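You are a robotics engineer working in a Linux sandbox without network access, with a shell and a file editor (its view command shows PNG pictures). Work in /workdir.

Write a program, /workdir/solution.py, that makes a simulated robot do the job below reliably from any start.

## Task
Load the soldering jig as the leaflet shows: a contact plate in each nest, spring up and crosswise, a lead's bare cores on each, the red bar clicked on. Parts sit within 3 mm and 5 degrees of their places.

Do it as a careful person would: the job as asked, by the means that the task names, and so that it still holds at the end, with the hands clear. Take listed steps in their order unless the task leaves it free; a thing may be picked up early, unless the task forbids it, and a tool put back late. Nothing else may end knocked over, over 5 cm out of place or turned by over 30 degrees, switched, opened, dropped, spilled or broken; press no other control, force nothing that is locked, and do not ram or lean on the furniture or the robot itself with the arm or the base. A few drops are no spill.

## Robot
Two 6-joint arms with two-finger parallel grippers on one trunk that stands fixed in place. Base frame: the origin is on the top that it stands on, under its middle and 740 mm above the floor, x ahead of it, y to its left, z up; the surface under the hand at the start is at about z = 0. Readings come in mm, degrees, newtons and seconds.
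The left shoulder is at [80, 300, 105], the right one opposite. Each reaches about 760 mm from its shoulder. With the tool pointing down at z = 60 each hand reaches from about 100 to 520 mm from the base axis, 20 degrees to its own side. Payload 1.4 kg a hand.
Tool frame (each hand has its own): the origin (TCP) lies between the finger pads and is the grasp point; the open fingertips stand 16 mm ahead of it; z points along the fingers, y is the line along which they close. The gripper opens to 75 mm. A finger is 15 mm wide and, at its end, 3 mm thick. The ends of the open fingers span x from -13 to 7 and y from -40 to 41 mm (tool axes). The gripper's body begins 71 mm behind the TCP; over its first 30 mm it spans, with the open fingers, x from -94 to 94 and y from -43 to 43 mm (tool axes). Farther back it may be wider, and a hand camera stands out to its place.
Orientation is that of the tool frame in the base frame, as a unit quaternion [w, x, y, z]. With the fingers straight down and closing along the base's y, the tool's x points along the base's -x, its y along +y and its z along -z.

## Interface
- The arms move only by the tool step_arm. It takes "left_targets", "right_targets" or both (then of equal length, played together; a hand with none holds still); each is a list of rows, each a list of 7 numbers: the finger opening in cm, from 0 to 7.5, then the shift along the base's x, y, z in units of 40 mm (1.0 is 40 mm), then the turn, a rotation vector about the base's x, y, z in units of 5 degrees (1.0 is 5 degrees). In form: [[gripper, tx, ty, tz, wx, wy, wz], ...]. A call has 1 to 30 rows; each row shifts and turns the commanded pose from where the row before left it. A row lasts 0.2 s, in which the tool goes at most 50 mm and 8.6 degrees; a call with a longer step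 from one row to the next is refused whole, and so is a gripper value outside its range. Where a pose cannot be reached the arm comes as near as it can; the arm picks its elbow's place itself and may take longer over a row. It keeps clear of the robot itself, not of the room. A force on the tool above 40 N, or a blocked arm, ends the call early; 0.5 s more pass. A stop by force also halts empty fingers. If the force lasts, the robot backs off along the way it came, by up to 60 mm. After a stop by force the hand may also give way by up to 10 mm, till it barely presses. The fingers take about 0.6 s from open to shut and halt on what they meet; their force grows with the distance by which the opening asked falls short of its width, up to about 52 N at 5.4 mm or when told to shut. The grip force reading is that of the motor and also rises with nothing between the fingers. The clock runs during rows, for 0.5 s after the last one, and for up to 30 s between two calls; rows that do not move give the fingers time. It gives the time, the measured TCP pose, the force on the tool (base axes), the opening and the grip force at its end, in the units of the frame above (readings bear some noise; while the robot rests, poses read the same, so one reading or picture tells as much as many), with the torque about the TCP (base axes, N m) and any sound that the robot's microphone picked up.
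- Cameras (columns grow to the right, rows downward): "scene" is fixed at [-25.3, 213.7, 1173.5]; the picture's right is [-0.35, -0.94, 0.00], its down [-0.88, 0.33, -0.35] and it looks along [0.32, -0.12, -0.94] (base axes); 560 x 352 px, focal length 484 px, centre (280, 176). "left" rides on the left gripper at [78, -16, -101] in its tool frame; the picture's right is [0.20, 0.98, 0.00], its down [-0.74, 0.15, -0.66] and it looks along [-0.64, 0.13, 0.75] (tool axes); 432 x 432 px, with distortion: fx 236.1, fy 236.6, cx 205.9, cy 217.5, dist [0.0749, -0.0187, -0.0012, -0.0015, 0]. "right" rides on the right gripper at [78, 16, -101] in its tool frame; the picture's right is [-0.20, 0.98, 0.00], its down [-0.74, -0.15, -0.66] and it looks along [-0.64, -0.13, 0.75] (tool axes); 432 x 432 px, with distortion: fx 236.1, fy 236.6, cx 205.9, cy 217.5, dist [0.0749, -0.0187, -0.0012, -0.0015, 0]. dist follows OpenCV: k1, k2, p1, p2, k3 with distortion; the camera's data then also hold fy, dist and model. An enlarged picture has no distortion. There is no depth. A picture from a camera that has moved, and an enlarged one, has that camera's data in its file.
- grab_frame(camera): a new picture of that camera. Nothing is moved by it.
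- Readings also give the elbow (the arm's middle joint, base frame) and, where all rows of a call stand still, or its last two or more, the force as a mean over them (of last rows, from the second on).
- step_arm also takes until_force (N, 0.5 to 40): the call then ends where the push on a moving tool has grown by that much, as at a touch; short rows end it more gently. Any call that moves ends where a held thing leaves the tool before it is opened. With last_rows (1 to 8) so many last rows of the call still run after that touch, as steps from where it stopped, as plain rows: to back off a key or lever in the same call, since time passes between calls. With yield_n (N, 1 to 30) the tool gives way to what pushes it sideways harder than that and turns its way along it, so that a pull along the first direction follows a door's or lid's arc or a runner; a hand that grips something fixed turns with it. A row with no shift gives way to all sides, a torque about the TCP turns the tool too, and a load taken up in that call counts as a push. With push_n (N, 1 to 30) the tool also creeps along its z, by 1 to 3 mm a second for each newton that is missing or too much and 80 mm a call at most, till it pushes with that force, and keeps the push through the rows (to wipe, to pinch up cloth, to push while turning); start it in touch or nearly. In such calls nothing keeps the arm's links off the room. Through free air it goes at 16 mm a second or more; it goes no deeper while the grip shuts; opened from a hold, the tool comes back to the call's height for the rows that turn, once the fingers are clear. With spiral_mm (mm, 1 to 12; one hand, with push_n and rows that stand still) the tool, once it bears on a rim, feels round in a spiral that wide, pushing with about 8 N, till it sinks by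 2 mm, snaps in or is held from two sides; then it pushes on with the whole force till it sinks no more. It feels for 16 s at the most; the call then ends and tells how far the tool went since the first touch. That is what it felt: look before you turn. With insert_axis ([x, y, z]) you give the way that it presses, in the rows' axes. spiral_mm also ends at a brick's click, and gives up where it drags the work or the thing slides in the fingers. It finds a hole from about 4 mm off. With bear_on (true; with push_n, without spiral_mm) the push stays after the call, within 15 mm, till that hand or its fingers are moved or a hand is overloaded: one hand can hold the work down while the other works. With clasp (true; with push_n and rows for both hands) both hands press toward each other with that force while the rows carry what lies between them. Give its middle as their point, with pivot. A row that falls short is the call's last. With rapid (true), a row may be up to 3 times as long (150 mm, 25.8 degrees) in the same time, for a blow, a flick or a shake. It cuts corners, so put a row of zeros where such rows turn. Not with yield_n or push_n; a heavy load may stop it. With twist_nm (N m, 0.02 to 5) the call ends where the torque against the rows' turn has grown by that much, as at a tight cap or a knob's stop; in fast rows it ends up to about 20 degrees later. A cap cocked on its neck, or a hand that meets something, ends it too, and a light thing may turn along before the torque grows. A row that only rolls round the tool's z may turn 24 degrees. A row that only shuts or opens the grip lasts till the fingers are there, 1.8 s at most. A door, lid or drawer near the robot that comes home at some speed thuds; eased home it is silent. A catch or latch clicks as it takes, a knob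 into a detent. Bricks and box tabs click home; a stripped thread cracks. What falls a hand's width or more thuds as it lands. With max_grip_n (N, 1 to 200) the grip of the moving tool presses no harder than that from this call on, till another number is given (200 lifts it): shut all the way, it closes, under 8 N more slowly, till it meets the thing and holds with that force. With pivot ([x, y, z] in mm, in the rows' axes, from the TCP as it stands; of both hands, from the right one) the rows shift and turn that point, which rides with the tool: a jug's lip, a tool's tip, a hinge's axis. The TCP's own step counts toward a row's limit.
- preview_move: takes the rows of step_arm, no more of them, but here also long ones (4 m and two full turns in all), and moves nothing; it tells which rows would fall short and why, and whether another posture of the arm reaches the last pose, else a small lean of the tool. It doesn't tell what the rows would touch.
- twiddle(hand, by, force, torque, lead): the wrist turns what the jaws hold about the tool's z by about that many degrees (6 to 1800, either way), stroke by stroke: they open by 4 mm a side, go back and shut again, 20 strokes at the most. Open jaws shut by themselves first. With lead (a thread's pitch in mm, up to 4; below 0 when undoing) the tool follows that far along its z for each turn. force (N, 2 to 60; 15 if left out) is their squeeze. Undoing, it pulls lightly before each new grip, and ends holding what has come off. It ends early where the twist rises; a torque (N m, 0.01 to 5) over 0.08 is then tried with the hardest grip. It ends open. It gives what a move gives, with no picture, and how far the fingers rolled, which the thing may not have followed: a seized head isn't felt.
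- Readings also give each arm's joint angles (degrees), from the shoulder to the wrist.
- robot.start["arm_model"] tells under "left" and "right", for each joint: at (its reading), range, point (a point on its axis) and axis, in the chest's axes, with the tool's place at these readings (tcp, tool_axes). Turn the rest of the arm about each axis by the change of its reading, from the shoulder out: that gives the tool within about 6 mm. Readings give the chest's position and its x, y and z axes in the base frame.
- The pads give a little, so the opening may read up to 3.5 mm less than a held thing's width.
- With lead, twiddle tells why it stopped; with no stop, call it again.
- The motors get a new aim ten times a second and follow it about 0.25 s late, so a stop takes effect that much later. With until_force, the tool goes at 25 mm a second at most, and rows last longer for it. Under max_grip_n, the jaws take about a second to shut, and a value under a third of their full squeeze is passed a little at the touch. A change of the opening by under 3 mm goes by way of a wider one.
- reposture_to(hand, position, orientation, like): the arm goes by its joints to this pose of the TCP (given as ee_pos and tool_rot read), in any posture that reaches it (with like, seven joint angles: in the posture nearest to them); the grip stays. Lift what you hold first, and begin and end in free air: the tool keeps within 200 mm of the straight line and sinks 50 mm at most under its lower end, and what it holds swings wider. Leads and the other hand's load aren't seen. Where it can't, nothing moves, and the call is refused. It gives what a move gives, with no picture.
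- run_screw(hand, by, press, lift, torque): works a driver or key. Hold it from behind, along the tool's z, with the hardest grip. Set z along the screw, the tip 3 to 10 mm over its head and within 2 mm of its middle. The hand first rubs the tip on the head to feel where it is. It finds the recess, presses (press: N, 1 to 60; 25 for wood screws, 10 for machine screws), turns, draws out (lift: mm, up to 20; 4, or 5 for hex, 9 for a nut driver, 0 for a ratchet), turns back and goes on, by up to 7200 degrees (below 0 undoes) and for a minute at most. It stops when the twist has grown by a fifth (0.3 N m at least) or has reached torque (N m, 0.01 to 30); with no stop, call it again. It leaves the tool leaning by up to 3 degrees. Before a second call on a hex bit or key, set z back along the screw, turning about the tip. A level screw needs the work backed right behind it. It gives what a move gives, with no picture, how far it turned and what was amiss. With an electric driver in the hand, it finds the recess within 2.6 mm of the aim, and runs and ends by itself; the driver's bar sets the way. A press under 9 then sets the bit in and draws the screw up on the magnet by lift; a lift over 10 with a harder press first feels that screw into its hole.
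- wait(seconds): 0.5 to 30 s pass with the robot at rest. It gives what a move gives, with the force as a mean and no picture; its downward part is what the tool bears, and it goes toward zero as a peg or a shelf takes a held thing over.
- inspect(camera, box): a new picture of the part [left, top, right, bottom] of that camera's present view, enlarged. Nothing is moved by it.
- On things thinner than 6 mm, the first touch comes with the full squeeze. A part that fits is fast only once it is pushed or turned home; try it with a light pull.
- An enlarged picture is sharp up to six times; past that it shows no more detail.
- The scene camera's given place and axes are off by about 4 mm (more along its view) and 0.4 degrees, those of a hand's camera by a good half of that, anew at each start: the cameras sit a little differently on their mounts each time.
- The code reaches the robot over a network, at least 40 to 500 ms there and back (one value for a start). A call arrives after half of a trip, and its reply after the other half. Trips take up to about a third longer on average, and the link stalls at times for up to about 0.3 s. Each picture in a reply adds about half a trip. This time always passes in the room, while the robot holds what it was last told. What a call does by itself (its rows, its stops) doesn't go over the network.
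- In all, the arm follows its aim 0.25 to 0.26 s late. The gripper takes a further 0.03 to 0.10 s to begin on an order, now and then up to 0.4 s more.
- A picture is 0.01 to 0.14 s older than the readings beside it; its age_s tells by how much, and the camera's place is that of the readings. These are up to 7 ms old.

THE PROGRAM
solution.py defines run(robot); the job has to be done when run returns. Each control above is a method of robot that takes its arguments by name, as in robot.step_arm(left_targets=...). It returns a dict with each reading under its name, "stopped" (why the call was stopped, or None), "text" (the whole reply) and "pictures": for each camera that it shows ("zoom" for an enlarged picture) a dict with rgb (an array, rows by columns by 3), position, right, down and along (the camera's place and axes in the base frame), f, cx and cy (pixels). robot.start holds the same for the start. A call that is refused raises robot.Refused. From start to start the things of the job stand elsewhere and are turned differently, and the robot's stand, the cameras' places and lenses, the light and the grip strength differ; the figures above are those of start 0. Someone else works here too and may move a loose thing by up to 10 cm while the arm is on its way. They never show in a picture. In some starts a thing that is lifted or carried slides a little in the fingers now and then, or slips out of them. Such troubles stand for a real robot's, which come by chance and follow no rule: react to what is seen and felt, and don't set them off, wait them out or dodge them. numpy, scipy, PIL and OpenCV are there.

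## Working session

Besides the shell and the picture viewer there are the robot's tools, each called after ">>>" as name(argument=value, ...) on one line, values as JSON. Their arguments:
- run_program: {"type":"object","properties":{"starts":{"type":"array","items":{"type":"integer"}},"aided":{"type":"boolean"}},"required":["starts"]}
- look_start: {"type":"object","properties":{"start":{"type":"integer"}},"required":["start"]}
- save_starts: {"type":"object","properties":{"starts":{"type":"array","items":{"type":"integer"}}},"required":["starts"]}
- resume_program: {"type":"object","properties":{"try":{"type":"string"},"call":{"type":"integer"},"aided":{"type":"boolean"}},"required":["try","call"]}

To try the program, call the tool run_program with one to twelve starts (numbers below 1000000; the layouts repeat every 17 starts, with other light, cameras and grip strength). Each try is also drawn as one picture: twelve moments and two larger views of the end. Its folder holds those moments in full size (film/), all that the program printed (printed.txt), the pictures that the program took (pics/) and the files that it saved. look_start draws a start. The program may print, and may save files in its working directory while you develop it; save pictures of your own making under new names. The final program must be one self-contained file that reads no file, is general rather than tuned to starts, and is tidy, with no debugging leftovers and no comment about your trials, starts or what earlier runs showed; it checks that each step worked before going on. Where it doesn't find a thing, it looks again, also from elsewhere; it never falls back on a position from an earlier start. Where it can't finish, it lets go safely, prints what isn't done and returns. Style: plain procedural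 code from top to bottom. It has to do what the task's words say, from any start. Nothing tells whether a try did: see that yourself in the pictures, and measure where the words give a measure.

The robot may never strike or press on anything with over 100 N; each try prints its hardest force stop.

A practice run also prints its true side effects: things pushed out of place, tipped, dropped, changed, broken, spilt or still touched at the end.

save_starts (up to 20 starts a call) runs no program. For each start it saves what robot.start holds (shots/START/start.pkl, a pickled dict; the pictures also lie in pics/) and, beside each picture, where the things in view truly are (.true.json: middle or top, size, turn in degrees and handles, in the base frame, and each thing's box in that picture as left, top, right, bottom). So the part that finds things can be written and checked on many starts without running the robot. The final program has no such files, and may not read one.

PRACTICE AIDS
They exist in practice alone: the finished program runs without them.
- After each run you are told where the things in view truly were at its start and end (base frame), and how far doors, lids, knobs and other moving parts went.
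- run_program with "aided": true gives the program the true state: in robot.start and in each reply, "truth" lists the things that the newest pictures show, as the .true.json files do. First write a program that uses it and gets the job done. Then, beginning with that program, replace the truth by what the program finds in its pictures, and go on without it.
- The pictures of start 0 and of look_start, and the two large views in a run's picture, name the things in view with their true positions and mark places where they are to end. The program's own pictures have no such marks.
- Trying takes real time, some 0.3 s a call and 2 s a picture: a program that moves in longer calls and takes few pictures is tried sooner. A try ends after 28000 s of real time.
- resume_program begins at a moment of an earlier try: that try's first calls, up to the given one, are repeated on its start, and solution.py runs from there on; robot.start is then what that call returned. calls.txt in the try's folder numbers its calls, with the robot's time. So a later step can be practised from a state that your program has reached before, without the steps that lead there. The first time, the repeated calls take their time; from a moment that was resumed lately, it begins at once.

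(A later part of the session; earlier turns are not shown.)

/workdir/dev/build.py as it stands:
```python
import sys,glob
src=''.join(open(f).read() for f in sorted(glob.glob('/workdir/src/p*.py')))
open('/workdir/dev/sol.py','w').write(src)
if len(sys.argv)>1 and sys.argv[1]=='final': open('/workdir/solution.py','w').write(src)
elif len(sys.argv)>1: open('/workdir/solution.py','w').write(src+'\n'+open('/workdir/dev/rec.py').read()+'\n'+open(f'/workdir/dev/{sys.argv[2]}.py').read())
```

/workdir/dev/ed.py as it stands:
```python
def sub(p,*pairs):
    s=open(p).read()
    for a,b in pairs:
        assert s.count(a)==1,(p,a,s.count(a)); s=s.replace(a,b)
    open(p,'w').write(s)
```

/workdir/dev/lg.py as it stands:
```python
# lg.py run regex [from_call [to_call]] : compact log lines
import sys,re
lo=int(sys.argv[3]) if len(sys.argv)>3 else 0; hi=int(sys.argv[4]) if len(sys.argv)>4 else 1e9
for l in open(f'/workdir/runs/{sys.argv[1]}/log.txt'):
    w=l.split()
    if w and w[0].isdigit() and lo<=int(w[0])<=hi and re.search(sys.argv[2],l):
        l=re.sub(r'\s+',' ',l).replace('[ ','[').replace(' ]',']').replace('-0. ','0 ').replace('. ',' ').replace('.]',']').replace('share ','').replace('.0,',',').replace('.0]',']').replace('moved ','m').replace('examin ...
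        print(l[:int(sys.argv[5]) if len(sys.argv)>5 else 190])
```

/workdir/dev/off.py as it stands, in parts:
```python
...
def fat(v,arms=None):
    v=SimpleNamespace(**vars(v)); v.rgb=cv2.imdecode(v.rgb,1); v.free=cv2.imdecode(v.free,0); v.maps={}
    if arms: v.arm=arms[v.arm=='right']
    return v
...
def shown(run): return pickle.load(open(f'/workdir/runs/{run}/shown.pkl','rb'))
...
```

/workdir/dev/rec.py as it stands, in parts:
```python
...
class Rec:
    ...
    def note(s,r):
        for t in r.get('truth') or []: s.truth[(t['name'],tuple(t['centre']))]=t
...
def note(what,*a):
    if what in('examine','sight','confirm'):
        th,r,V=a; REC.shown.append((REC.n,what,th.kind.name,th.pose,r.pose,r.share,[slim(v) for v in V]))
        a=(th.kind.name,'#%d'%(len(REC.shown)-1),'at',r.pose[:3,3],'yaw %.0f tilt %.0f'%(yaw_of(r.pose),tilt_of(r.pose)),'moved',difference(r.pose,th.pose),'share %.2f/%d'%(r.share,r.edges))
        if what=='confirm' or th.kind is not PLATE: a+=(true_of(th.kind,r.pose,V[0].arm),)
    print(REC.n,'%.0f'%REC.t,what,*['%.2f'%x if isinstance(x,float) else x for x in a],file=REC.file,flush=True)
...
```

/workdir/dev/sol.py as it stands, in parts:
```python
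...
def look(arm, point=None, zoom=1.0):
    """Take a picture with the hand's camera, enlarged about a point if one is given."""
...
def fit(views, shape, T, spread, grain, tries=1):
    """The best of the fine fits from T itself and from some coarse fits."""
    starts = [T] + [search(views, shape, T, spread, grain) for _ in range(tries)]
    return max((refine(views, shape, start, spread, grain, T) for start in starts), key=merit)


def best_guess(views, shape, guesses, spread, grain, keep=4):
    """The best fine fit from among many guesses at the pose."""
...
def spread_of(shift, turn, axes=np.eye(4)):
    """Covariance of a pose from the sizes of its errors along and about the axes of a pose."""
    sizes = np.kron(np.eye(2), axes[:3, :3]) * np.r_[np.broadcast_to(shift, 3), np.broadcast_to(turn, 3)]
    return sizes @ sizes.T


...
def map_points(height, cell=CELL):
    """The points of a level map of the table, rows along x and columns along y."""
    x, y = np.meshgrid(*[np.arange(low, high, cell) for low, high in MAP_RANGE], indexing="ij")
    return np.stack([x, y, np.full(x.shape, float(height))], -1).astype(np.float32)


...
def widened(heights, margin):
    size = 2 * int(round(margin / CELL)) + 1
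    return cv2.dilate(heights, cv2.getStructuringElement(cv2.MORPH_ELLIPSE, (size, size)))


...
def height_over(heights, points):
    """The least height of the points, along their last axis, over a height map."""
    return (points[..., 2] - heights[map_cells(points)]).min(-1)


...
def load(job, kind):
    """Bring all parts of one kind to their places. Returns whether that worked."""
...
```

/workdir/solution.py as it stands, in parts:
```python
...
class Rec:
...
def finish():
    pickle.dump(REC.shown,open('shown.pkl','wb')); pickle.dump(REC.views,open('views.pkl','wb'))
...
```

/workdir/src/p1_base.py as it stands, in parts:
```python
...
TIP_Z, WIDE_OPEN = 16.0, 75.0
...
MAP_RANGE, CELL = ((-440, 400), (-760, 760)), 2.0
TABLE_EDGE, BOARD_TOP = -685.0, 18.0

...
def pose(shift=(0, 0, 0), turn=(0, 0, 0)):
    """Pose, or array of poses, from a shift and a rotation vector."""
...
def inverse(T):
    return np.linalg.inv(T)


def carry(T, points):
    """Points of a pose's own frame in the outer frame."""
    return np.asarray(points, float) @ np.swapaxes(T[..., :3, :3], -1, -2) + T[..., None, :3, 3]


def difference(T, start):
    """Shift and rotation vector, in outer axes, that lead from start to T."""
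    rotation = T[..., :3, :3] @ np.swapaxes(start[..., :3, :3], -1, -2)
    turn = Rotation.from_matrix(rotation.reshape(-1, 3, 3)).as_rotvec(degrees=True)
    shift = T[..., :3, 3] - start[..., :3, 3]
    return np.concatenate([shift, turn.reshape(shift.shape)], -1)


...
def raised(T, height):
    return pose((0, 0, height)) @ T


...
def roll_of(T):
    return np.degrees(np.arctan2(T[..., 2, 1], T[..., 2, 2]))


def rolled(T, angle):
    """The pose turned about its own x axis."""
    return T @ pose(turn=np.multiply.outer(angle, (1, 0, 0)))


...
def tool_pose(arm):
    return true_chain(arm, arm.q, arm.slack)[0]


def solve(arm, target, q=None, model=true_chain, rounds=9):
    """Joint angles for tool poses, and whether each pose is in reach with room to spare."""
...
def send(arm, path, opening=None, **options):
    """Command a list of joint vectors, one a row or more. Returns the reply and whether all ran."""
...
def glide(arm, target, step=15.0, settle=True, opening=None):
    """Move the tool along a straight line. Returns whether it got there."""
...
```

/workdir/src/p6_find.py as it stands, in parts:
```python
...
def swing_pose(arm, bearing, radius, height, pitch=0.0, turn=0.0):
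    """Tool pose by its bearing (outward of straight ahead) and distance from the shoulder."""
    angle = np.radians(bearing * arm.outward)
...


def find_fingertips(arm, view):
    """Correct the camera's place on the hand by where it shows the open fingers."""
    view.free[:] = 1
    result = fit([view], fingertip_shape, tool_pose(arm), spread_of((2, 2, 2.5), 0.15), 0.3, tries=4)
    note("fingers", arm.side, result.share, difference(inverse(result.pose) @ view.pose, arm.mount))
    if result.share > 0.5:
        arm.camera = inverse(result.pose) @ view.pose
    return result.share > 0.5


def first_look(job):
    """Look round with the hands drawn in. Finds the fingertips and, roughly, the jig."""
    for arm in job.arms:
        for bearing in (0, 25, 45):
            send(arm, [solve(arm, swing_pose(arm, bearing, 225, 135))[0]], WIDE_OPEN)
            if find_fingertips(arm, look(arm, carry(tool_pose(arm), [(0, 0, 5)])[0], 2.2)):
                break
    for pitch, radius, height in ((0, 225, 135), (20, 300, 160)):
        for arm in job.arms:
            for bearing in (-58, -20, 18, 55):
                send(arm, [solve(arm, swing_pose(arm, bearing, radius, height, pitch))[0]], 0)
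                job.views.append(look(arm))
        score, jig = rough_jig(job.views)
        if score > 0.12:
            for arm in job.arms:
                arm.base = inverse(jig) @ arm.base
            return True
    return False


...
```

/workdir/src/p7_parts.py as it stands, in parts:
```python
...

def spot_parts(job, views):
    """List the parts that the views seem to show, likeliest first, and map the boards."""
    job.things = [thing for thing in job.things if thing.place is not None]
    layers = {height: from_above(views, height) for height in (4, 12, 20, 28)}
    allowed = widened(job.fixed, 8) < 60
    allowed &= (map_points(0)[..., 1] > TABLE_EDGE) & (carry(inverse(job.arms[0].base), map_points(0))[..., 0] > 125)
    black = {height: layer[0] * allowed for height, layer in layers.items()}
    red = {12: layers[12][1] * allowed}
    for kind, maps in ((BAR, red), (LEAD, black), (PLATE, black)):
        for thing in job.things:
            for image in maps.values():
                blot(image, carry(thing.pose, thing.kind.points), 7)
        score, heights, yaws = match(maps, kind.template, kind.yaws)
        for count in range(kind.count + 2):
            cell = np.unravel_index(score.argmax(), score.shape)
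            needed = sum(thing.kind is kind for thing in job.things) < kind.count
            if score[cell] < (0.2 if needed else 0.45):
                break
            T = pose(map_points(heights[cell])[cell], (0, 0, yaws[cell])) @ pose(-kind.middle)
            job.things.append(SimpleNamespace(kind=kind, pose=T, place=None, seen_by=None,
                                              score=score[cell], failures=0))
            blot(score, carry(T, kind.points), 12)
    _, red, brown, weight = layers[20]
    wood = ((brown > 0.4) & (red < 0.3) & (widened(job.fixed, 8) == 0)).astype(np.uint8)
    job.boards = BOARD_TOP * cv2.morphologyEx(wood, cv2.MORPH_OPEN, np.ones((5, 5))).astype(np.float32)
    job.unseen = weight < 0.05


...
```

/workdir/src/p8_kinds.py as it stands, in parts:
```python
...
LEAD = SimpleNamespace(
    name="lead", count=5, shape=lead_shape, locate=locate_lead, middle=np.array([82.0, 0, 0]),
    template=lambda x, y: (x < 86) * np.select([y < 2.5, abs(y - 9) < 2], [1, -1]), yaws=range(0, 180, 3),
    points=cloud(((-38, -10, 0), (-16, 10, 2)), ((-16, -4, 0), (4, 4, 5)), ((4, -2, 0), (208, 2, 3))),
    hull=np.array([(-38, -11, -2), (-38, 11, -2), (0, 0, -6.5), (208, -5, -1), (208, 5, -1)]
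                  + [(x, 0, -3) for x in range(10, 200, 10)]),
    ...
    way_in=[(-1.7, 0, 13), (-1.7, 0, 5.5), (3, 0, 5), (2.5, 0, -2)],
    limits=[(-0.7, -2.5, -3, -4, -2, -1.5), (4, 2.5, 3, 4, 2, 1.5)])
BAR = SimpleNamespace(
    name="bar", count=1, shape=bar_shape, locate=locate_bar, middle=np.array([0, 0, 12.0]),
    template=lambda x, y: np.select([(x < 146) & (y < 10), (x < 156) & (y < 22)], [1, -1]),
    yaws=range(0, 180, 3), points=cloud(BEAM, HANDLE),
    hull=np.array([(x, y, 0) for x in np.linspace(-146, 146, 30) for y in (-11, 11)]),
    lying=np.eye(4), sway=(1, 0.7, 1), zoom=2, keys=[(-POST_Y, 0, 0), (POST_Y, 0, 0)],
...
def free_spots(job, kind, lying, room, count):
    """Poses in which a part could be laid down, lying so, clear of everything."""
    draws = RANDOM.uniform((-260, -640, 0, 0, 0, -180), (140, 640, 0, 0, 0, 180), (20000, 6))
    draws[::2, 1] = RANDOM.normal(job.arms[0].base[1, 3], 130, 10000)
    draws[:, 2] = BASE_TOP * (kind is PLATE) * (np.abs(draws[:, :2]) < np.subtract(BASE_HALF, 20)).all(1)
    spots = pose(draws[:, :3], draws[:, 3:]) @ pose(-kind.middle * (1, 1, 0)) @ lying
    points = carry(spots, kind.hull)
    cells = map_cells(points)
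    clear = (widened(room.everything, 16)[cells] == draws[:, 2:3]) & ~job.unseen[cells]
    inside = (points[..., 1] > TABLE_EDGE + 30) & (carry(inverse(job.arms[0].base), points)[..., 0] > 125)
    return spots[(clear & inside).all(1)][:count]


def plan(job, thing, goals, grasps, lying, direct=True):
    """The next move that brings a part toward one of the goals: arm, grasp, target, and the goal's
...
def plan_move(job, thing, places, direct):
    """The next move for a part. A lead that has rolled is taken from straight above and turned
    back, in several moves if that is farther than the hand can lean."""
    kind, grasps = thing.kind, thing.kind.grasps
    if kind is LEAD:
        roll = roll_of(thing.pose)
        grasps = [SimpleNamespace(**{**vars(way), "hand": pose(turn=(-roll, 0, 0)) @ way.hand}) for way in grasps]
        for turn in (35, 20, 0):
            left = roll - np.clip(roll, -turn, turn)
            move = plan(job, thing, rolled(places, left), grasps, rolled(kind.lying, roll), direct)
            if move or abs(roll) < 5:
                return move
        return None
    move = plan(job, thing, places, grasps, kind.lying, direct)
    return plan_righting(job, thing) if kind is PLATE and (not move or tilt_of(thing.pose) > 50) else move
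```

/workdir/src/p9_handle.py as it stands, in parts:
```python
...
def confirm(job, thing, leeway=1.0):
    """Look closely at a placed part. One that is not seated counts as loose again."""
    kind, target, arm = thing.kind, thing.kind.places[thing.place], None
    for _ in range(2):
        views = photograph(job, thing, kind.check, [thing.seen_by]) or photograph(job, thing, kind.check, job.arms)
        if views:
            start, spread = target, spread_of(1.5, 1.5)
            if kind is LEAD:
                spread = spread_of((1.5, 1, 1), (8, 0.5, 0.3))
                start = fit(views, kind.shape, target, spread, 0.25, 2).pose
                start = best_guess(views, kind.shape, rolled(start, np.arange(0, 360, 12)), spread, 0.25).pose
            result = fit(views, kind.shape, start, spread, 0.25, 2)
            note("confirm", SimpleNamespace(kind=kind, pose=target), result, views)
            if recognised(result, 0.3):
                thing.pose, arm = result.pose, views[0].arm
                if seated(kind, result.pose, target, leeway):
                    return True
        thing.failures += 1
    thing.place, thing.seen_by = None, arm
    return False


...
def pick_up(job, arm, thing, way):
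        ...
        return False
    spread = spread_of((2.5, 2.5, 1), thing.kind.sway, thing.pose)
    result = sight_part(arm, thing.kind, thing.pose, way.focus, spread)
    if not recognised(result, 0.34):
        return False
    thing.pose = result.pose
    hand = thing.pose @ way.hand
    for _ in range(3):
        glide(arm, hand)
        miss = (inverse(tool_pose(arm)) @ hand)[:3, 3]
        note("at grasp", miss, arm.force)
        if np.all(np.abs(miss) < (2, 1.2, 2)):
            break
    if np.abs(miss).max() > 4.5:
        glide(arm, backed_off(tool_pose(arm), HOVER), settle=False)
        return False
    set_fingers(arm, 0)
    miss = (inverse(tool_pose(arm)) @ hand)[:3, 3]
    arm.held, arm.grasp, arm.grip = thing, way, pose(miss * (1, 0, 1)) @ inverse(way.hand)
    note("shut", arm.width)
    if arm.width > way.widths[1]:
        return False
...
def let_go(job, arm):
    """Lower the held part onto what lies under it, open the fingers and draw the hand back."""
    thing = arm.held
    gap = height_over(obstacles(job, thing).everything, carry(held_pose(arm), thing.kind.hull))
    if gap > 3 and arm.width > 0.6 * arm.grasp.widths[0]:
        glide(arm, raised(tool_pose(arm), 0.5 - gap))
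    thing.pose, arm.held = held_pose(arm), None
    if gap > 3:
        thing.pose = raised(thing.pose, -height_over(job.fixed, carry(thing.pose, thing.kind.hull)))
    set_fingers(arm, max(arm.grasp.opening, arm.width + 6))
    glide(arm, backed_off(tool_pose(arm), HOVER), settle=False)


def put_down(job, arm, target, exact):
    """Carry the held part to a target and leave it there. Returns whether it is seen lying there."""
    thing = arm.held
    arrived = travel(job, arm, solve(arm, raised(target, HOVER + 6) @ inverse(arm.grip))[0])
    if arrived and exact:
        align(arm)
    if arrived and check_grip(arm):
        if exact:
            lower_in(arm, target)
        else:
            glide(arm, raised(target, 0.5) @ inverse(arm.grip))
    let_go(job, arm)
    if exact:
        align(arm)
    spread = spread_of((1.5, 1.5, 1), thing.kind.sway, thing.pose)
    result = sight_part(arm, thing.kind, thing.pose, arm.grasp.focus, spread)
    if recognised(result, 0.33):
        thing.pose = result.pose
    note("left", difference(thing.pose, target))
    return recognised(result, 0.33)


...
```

View /workdir/tmp/m.png

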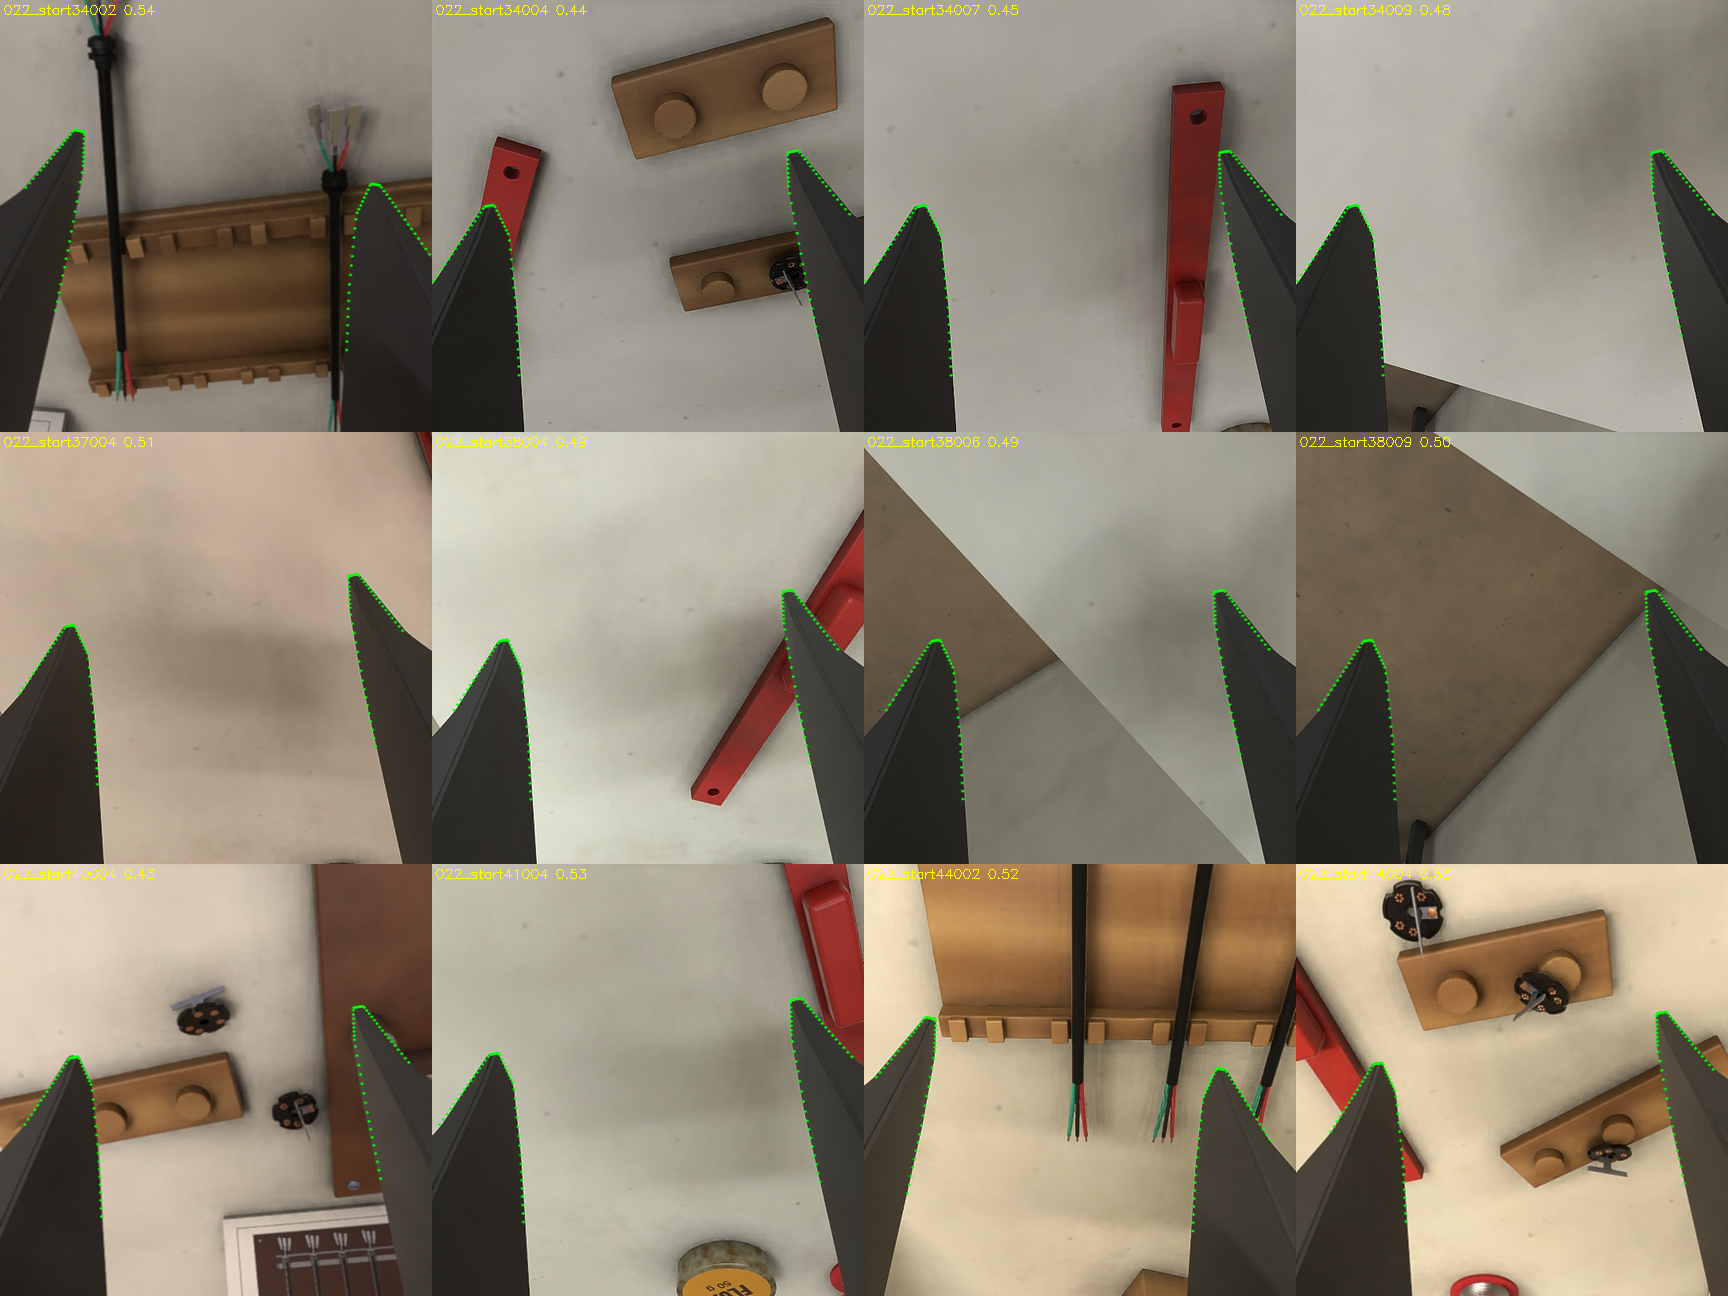

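```bash
cd /workdir; python3 dev/lg.py 023_start3 'confirm lead|cf lead|down.*' 300 6000 170 | grep -E 'cf lead' | cut -c1-150; for r in 022_start38 022_start47; do python3 dev/lg.py $r 'confirm lead' 0 6000 150 | head -12; done
```

```text
374 757 cf lead #61 at [-92.4 -51.3 27.9] yaw 0 tilt 1 m[0.4 -1.3 0.4 14.9 0.2 0.1] 0.48/69 TRUE [366, 200, 27] y-90.0 t0 
406 813 cf lead #68 at [-91.7 -101.3 27.3] yaw 0 tilt 2 m[1.1 -1.3 -0.2 -6.4 0.3 0.2] 0.57/68 TRUE [366, 150, 27] y-90.0 t0 
438 870 cf lead #75 at [-92.9 -1.3 27.8] yaw 0 tilt 1 m[-0.1 -1.3 0.3 -24.2 0.2 0.2] 0.50/67 TRUE [366, 250, 27] y-90.0 t0 
468 923 cf lead #82 at [-94.7 101.2 28.1] yaw -0 tilt 1 m[-1.9 1.2 0.6 -33.9 0.3 -0] 0.42/65 TRUE [365, 350, 27] y-90.0 t0 
471 925 cf lead #83 at [-94.4 101.3 28] yaw -0 tilt 2 m[-1.6 1.3 0.5 -32.7 0.4 -0] 0.40/70 TRUE [365, 350, 27] y-90.0 t0 
498 971 cf lead #89 at [-93.7 101.4 27.8] yaw -0 tilt 3 m[-0.9 1.4 0.3 -32.3 0.6 0] 0.42/67 TRUE [365, 350, 27] y-90.0 t0 
501 974 cf lead #90 at [-93.8 101.6 28.4] yaw -0 tilt 6 m[-1 1.6 0.9 -28.6 0.7 -0.1] 0.42/69 TRUE [365, 350, 27] y-90.0 t0 
528 1022 cf lead #96 at [-93.9 101.6 27.6] yaw -0 tilt 6 m[-1.1 1.6 0.1 -29.5 0.3 -0] 0.40/70 TRUE [365, 350, 27] y-90.0 t0 
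531 1025 cf lead #97 at [-93.9 101.6 28.2] yaw -0 tilt 7 m[-1.1 1.6 0.7 -28.2 0.7 -0] 0.44/69 TRUE [365, 350, 27] y-90.0 t0 
557 1071 cf lead #103 at [-93.4 99.1 27.3] yaw 0 tilt 0 m[-0.6 -0.9 -0.2 -35.2 0.2 0.2] 0.55/68 TRUE [365, 350, 27] y-90.0 t0 
660 1256 cf lead #112 at [-93.7 48.7 27.4] yaw 0 tilt 1 m[-0.9 -1.3 -0.1 33.9 0.2 0] 0.51/67 TRUE [365, 300, 27] y-90.0 t0 
663 1259 cf lead #113 at [-94.3 48.5 27.8] yaw 0 tilt 6 m[-1.5 -1.5 0.3 40.6 0.1 -0] 0.54/71 TRUE [365, 300, 27] y-90.0 t0 
692 1313 cf lead #119 at [-94.5 48.2 28.5] yaw -0 tilt 86 m[-1.7 -1.8 1 -51 -0.5 -0.4] 0.55/71 TRUE [364, 300, 30] y159.0 t90 
695 1316 cf lead #120 at [-94.3 48.2 28.5] yaw -0 tilt 87 m[-1.5 -1.8 1 -52.3 -0.4 -0.4] 0.54/71 TRUE [364, 300, 30] y159.0 t90 
724 1382 cf lead #126 at [-93.7 47.9 28.6] yaw -0 tilt 88 m[-0.9 -2.1 1.1 -52.6 -0.3 -0.4] 0.63/67 TRUE [364, 300, 30] y175.0 t90 
727 1386 cf lead #127 at [-94.4 48.2 28.3] yaw -0 tilt 87 m[-1.6 -1.8 0.8 -51.9 -0.1 -0.4] 0.54/71 TRUE [364, 300, 30] y175.0 t90 
755 1450 cf lead #133 at [-94.5 47.9 28.8] yaw -0 tilt 86 m[-1.7 -2.1 1.3 -51.4 -0.4 -0.4] 0.58/70 TRUE [364, 300, 30] y179.0 t90 
759 1459 cf lead #134 at [-94.2 51.6 28.4] yaw 0 tilt 89 m[-1.4 1.6 0.9 -54.4 -0.2 0.1] 0.44/72 TRUE [364, 300, 30] y179.0 t90 
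788 1522 cf lead #140 at [-95 51.3 28.8] yaw 0 tilt 91 m[-2.2 1.3 1.3 -56.4 -0.4 0.1] 0.55/65 TRUE [364, 300, 30] y176.0 t90 
792 1532 cf lead #141 at [-94.4 47.9 28.7] yaw -0 tilt 87 m[-1.6 -2.1 1.2 -51.8 -0.2 -0.2] 0.57/72 TRUE [364, 300, 30] y176.0 t90 
823 1600 cf lead #147 at [-94.5 51.2 28.6] yaw 0 tilt 90 m[-1.7 1.2 1.1 -54.8 -0.3 0] 0.47/71 TRUE [364, 300, 30] y175.0 t90 
827 1610 cf lead #148 at [-93.7 47.9 28.8] yaw -0 tilt 88 m[-0.9 -2.1 1.3 -52.9 -0.3 -0.4] 0.59/68 TRUE [364, 300, 30] y175.0 t90 
868 1714 cf lead #156 at [-93.6 48 28.5] yaw -0 tilt 88 m[-0.8 -2 1 -52.6 -0.3 -0.3] 0.60/66 TRUE [364, 300, 30] y175.0 t90 
871 1718 cf lead #157 at [-94.9 48.8 28.6] yaw -0 tilt 86 m[-2.1 -1.2 1.1 -51.1 -0.2 -0.3] 0.48/72 TRUE [364, 300, 30] y175.0 t90 
974 1899 cf lead #166 at [-93.8 48.3 28.2] yaw -0 tilt 87 m[-1 -1.7 0.7 -51.9 -0.3 -0.3] 0.56/70 TRUE [364, 300, 30] y157.0 t90 
```

```bash
cd /workdir && python3 - <<'E'
import sys; sys.path.insert(0,'dev')
from ed import sub
sub('src/p6_find.py',('''def find_fingertips(arm, view):
    """Correct the camera's place on the hand by where it shows the open fingers."""
    view.free[:] = 1
    result = fit([view], fingertip_shape, tool_pose(arm), spread_of((2, 2, 2.5), 0.15), 0.3, tries=4)
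    note("fingers", arm.side, result.share, difference(inverse(result.pose) @ view.pose, arm.mount))
    if result.share > 0.5:
        arm.camera = inverse(result.pose) @ view.pose
    return result.share > 0.5
''','''def find_fingertips(arm):
    """Correct the camera's place on the hand by where it shows the open fingers, against the
    clearest of a few backgrounds."""
    best, camera = 0.25, arm.camera
    for bearing in (45, 22, 0):
        send(arm, [solve(arm, swing_pose(arm, bearing, 225, 135))[0]], WIDE_OPEN)
        view = look(arm, carry(tool_pose(arm), [(0, 0, 5)])[0], 2.2)
        view.free[:] = 1
        result = fit([view], fingertip_shape, tool_pose(arm), spread_of(3, 0.15), 0.3, tries=5)
        if result.share > best:
            best, camera = result.share, inverse(result.pose) @ view.pose
    arm.camera = camera
    note("fingers", arm.side, best, difference(arm.camera, arm.mount))
'''),('''        for bearing in (0, 25, 45):
            send(arm, [solve(arm, swing_pose(arm, bearing, 225, 135))[0]], WIDE_OPEN)
            if find_fingertips(arm, look(arm, carry(tool_pose(arm), [(0, 0, 5)])[0], 2.2)):
                break
''','''        find_fingertips(arm)
'''),('for bearing in (45, 22, 0):','for bearing in (0, 45, 20):'))
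sub('src/p8_kinds.py',('''    """The next move for a part. A lead that has rolled is taken from straight above and turned
    back, in several moves if that is farther than the hand can lean."""''','''    """The next move for a part. A lead that has rolled is turned back by leaning the hand: as it
    lays it down and, if there is room under the lead, the other way as it takes it."""'''),
('''        roll = roll_of(thing.pose)
        grasps = [SimpleNamespace(**{**vars(way), "hand": pose(turn=(-roll, 0, 0)) @ way.hand}) for way in grasps]
        for turn in (35, 20, 0):
            left = roll - np.clip(roll, -turn, turn)
            move = plan(job, thing, rolled(places, left), grasps, rolled(kind.lying, roll), direct)
            if move or abs(roll) < 5:
                return move
        return None
''','''        roll = roll_of(thing.pose)
        high = height_over(job.fixed, carry(thing.pose, [(56, 0, 0)])) > 12
        for taking, laying in ((35 * high, 35), (0, 35), (0, 20), (0, 0)):
            upright = roll - np.clip(roll / 2, -taking, taking)
            left = upright - np.clip(upright, -laying, laying)
            turned = [SimpleNamespace(**{**vars(way), "hand": pose(turn=(-upright, 0, 0)) @ way.hand})
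                      for way in grasps]
            move = plan(job, thing, rolled(places, left), turned, rolled(kind.lying, upright), direct)
            if move or abs(roll) < 8:
                return move
        return None
'''),('limits=[(-0.7, -2.5, -3, -4, -2, -1.5), (4, 2.5, 3, 4, 2, 1.5)])','limits=[(-1.5, -2.5, -3, -12, -2, -1.5), (4, 2.5, 2, 12, 2, 1.5)])'))
sub('src/p9_handle.py',('spread = spread_of((1.5, 1, 1), (8, 0.5, 0.3))','spread = spread_of((1.5, 0.1, 1), (8, 0.5, 0.3))'),
('''        glide(arm, hand)
        miss =''','''        glide(arm, hand, step=7)
        miss ='''),('if np.abs(miss).max() > 4.5:','if np.abs(miss).max() > 4.5 + thing.failures:'),
('glide(arm, raised(tool_pose(arm), 0.5 - gap))','glide(arm, raised(tool_pose(arm), 0.5 - gap), step=7)'),
('glide(arm, raised(target, 0.5) @ inverse(arm.grip))','glide(arm, raised(target, 0.5) @ inverse(arm.grip), step=7)'))
sub('src/p7_parts.py',('''    allowed = widened(job.fixed, 8) < 60
    allowed &= (map_points(0)[..., 1] > TABLE_EDGE) & (carry(inverse(job.arms[0].base), map_points(0))[..., 0] > 125)
''','''    allowed = (widened(job.fixed, 8) < 60) & on_table(job, map_points(0))
'''),('''def spot_parts(job, views):''','''def on_table(job, points):
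    """Whether points lie well over the table."""
    return (points[..., 1] > TABLE_EDGE + 35) & (carry(inverse(job.arms[0].base), points)[..., 0] > 125)


def spot_parts(job, views):'''))
sub('src/p8_kinds.py',('''    inside = (points[..., 1] > TABLE_EDGE + 30) & (carry(inverse(job.arms[0].base), points)[..., 0] > 125)
    return spots[(clear & inside).all(1)][:count]''','''    return spots[(clear & on_table(job, points)).all(1)][:count]'''))
sub('src/p1_base.py',('TABLE_EDGE, BOARD_TOP = -685.0','TABLE_EDGE, BOARD_TOP = -700.0'))
E
cat dev/t_roll.py; cat tmp/c5.py | head -30; python3 - <<'E'
import json,glob
ys=[]
for s in range(17):
    T=[t for f in glob.glob(f'/workdir/shots/{s}/*.true.json')+glob.glob(f'/workdir/shots/{s}/pics/*.true.json') for t in (lambda d:d if isinstance(d,list) else d.get('things',[]))(json.load(open(f)))]
    tin=[t for t in T if 'tin' in t['name']]
    P=[t for t in T if any(k in t['name'] for k in('contact','stripped','clamp bar'))]
    if tin and P: ys.append((s,min(t['centre'][1] for t in P)-tin[0]['centre'][1]-510,min(t['centre'][0] for t in P)))
print(ys)
E
```

```text
_run=run
def run(robot):
    robot=Rec(robot)
    if np.abs(np.subtract(pickle.load(open('/workdir/shots/3/start.pkl','rb'))['left_ee_pos'],robot.start['left_ee_pos'])).max()<.3:
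        print('roll experiment'); LEAD.places=rolled(LEAD.places,np.array([8,-16,25,-35,35])); LEAD.limits=[(-.7,-4,-4,-90,-4,-4),(4,4,4,90,4,4)]
    try: _run(robot)
    except Exception: note(traceback.format_exc()); print(traceback.format_exc())
    finish()
import sys; sys.path.insert(0,'/workdir/dev')
from off import *
for run in sys.argv[2:]:
    row=[]; seen=[]
    for i,(n,what,k,T0,T,share,V) in enumerate(shown(run)):
        if k==sys.argv[1] and what=='examine' and not (abs(T0[:3,3]-KIND[k].places[:,:3,3]).max(1).min()<1e-6):
            if sum(np.linalg.norm(T0[:3,3]-p)<25 for p in seen)>2: continue
            seen.append(T0[:3,3]); V=[fat(v) for v in V]; t0=time.time(); r=KIND[k].locate(V,T0); d=difference(r.pose,T)
            row.append('%d:%.2f>%.2f'%(i,share,r.share)+(' c%.2f r%.0f'%(core_contrast(V,r.pose),roll_of(r.pose)) if k=='lead' else ' t%.0f'%tilt_of(r.pose))+(' d%.0f/%.0f'%(np.linalg.norm(d[:3]),np.linalg.norm(d[3:])) if np.abs(d).max()>3 else ''))
    print(run[-2:],' | '.join(row),'%.1fs'%(time.time()-t0),flush=True)
[(1, -351.0, 222.0), (2, -448.0, 196.0), (3, -447.0, 278.0), (4, -471.0, 260.0), (5, -414.0, 225.0), (6, -445.0, 191.0), (7, -428.0, 159.0), (8, -477.0, 303.0), (9, -477.0, 179.0), (11, -457.0, 252.0), (12, -469.0, 204.0), (13, -429.0, 214.0), (14, -462.0, 253.0), (15, -422.0, 209.0)]
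```

```bash
cd /workdir && cat > tmp/c6.py <<'E'
import sys; sys.path.insert(0,'/workdir/dev')
from off import *
for run in sys.argv[1:]:
    row=[]
    for i,(n,what,k,T0,T,share,V) in enumerate(shown(run)):
        if k=='lead' and what=='confirm':
            V=[fat(v) for v in V]; target=pose(T0[:3,3])
            spread = spread_of((1.5, 0.1, 1), (8, 0.5, 0.3))
            start = fit(V, lead_shape, target, spread, 0.25, 2).pose
            start = best_guess(V, lead_shape, rolled(start, np.arange(0, 360, 12)), spread, 0.25).pose
            r = fit(V, lead_shape, start, spread, 0.25, 2); d=difference(r.pose,target)
            row.append('%d:%.2f %.1f %.1f %.1f r%.0f p%.1f'%(i,r.share,*d[:5]))
    print(run[-2:],' | '.join(row),flush=True)
E
python3 tmp/c6.py 023_start3 023_start34
```

```text
t3 61:0.45 -0.2 -0.0 2.0 r-1 p0.2 | 68:0.51 0.7 -0.0 1.4 r4 p0.4 | 75:0.42 -0.8 -0.0 1.8 r-2 p0.2 | 82:0.38 -1.4 0.0 2.1 r3 p0.3 | 83:0.34 -1.3 0.0 2.1 r2 p0.5 | 89:0.35 -0.7 0.0 1.9 r3 p0.4 | 90:0.37 -1.2 0.0 2.3 r8 p0.6 | 96:0.31 -1.3 0.0 1.9 r7 p0.3 | 97:0.39 -1.3 0.0 2.1 r7 p0.6 | 103:0.52 -0.9 -0.0 0.9 r-1 p0.3 | 112:0.48 -1.8 -0.0 1.5 r-4 p0.1 | 113:0.48 -1.9 -0.0 1.7 r5 p0.1 | 119:0.51 -2.0 -0.0 2.5 r-86 p-0.2 | 120:0.50 -1.9 -0.0 2.6 r-86 p-0.3 | 126:0.50 -1.7 -0.0 3.1 r-87 p-0.3 | 127:0.52 -2.0 -0.1 3.0 r-86 p-0.2 | 133:0.50 -1.8 -0.0 3.2 r-87 p-0.2 | 134:0.41 -1.5 0.0 2.8 r-90 p-0.3 | 140:0.32 -1.6 0.0 2.9 r158 p0.1 | 141:0.49 -1.7 -0.0 3.1 r-87 p-0.2 | 147:0.35 -0.1 -0.0 -1.1 r-10 p-0.2 | 148:0.50 -1.7 -0.0 3.3 r-88 p-0.2 | 156:0.50 -1.5 -0.0 2.9 r-88 p-0.1 | 157:0.45 -1.9 -0.0 2.6 r-86 p-0.3 | 166:0.46 -1.9 -0.1 3.0 r-86 p-0.1
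34 63:0.40 0.3 0.0 0.9 r4 p0.5 | 70:0.50 0.3 -0.0 1.1 r2 p0.2 | 77:0.51 0.5 -0.0 2.2 r1 p0.5 | 83:0.44 0.1 -0.0 2.0 r0 p0.5 | 90:0.40 0.2 -0.0 0.0 r9 p-0.0 | 96:0.49 -0.4 -0.0 1.4 r1 p0.3 | 97:0.43 0.2 -0.0 1.9 r-0 p0.3 | 98:0.43 0.1 -0.0 2.4 r-2 p0.4 | 99:0.49 -0.5 0.0 -0.2 r2 p0.0 | 100:0.39 0.2 0.0 0.9 r4 p0.5
```

```bash
cd /workdir && python3 - <<'E'
import sys; sys.path.insert(0,'dev')
from ed import sub
sub('src/p9_handle.py',('spread = spread_of((1.5, 0.1, 1), (8, 0.5, 0.3))','spread = spread_of((1.5, 1, 1), (8, 0.5, 0.3))'))
sub('src/p8_kinds.py',('limits=[(-1.5, -2.5, -3, -12, -2, -1.5), (4, 2.5, 2, 12, 2, 1.5)])','limits=[(-1.5, -2.5, -3, -12, -2, -1.5), (4, 2.5, 2.2, 12, 2, 1.5)])'))
E
cat > dev/t_exp.py <<'E'
_run=run
def is_start(robot,n): return np.abs(np.subtract(pickle.load(open('/workdir/shots/%d/start.pkl'%n,'rb'))['left_ee_pos'],robot.start['left_ee_pos'])).max()<.3
def run(robot):
    global load, press_bar, plan_move
    robot=Rec(robot)
    if is_start(robot,3):
        print('rail experiment'); good=(LEAD.places,LEAD.way_in,LEAD.limits); _load,_press=load,press_bar
        LEAD.places=pose([(x,0,0) for x in (0,-3.5,-1.5,-2.5,0)])@LEAD.places; LEAD.way_in=[(0,0,13),(0,0,5),(0,0,-2)]; LEAD.limits=[(-6,-4,-4,-30,-4,-4),(6,4,6,30,4,4)]
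        def load(job,kind):
            r=_load(job,kind)
            if kind is LEAD: LEAD.places,LEAD.way_in=good[:2]
            if kind is BAR: LEAD.limits=good[2]
            return r
    if is_start(robot,8):
        print('roll experiment'); _plan=plan_move; todo=[50,-50]
        def plan_move(job,thing,places,direct):
            if thing.kind is LEAD and todo and direct and abs(roll_of(thing.pose))<20 and not thing.failures:
                m=plan(job,thing,rolled(places,todo[0]),LEAD.grasps,LEAD.lying,direct)
                if m and m.goal is not None: note('EXP roll',todo.pop(0)); return m
            return _plan(job,thing,places,direct)
    try: _run(robot)
    except Exception: note(traceback.format_exc()); print(traceback.format_exc())
    finish()
E
python3 dev/build.py dev t_exp && python3 -c "import ast;ast.parse(open('solution.py').read())" && python3 tmp/p.py 3 2>&1 | tail -12
```

```text
3 [377. 250.] L3>0 L7>4 L2>2 L2>3 L2>1 | [4, 3, 3, 3, 3] L6>3 L14L2>4 L3>2 L3>1 L3>0 | [3, 3, 4, 3, 4] R7L1>0 | 53s
```

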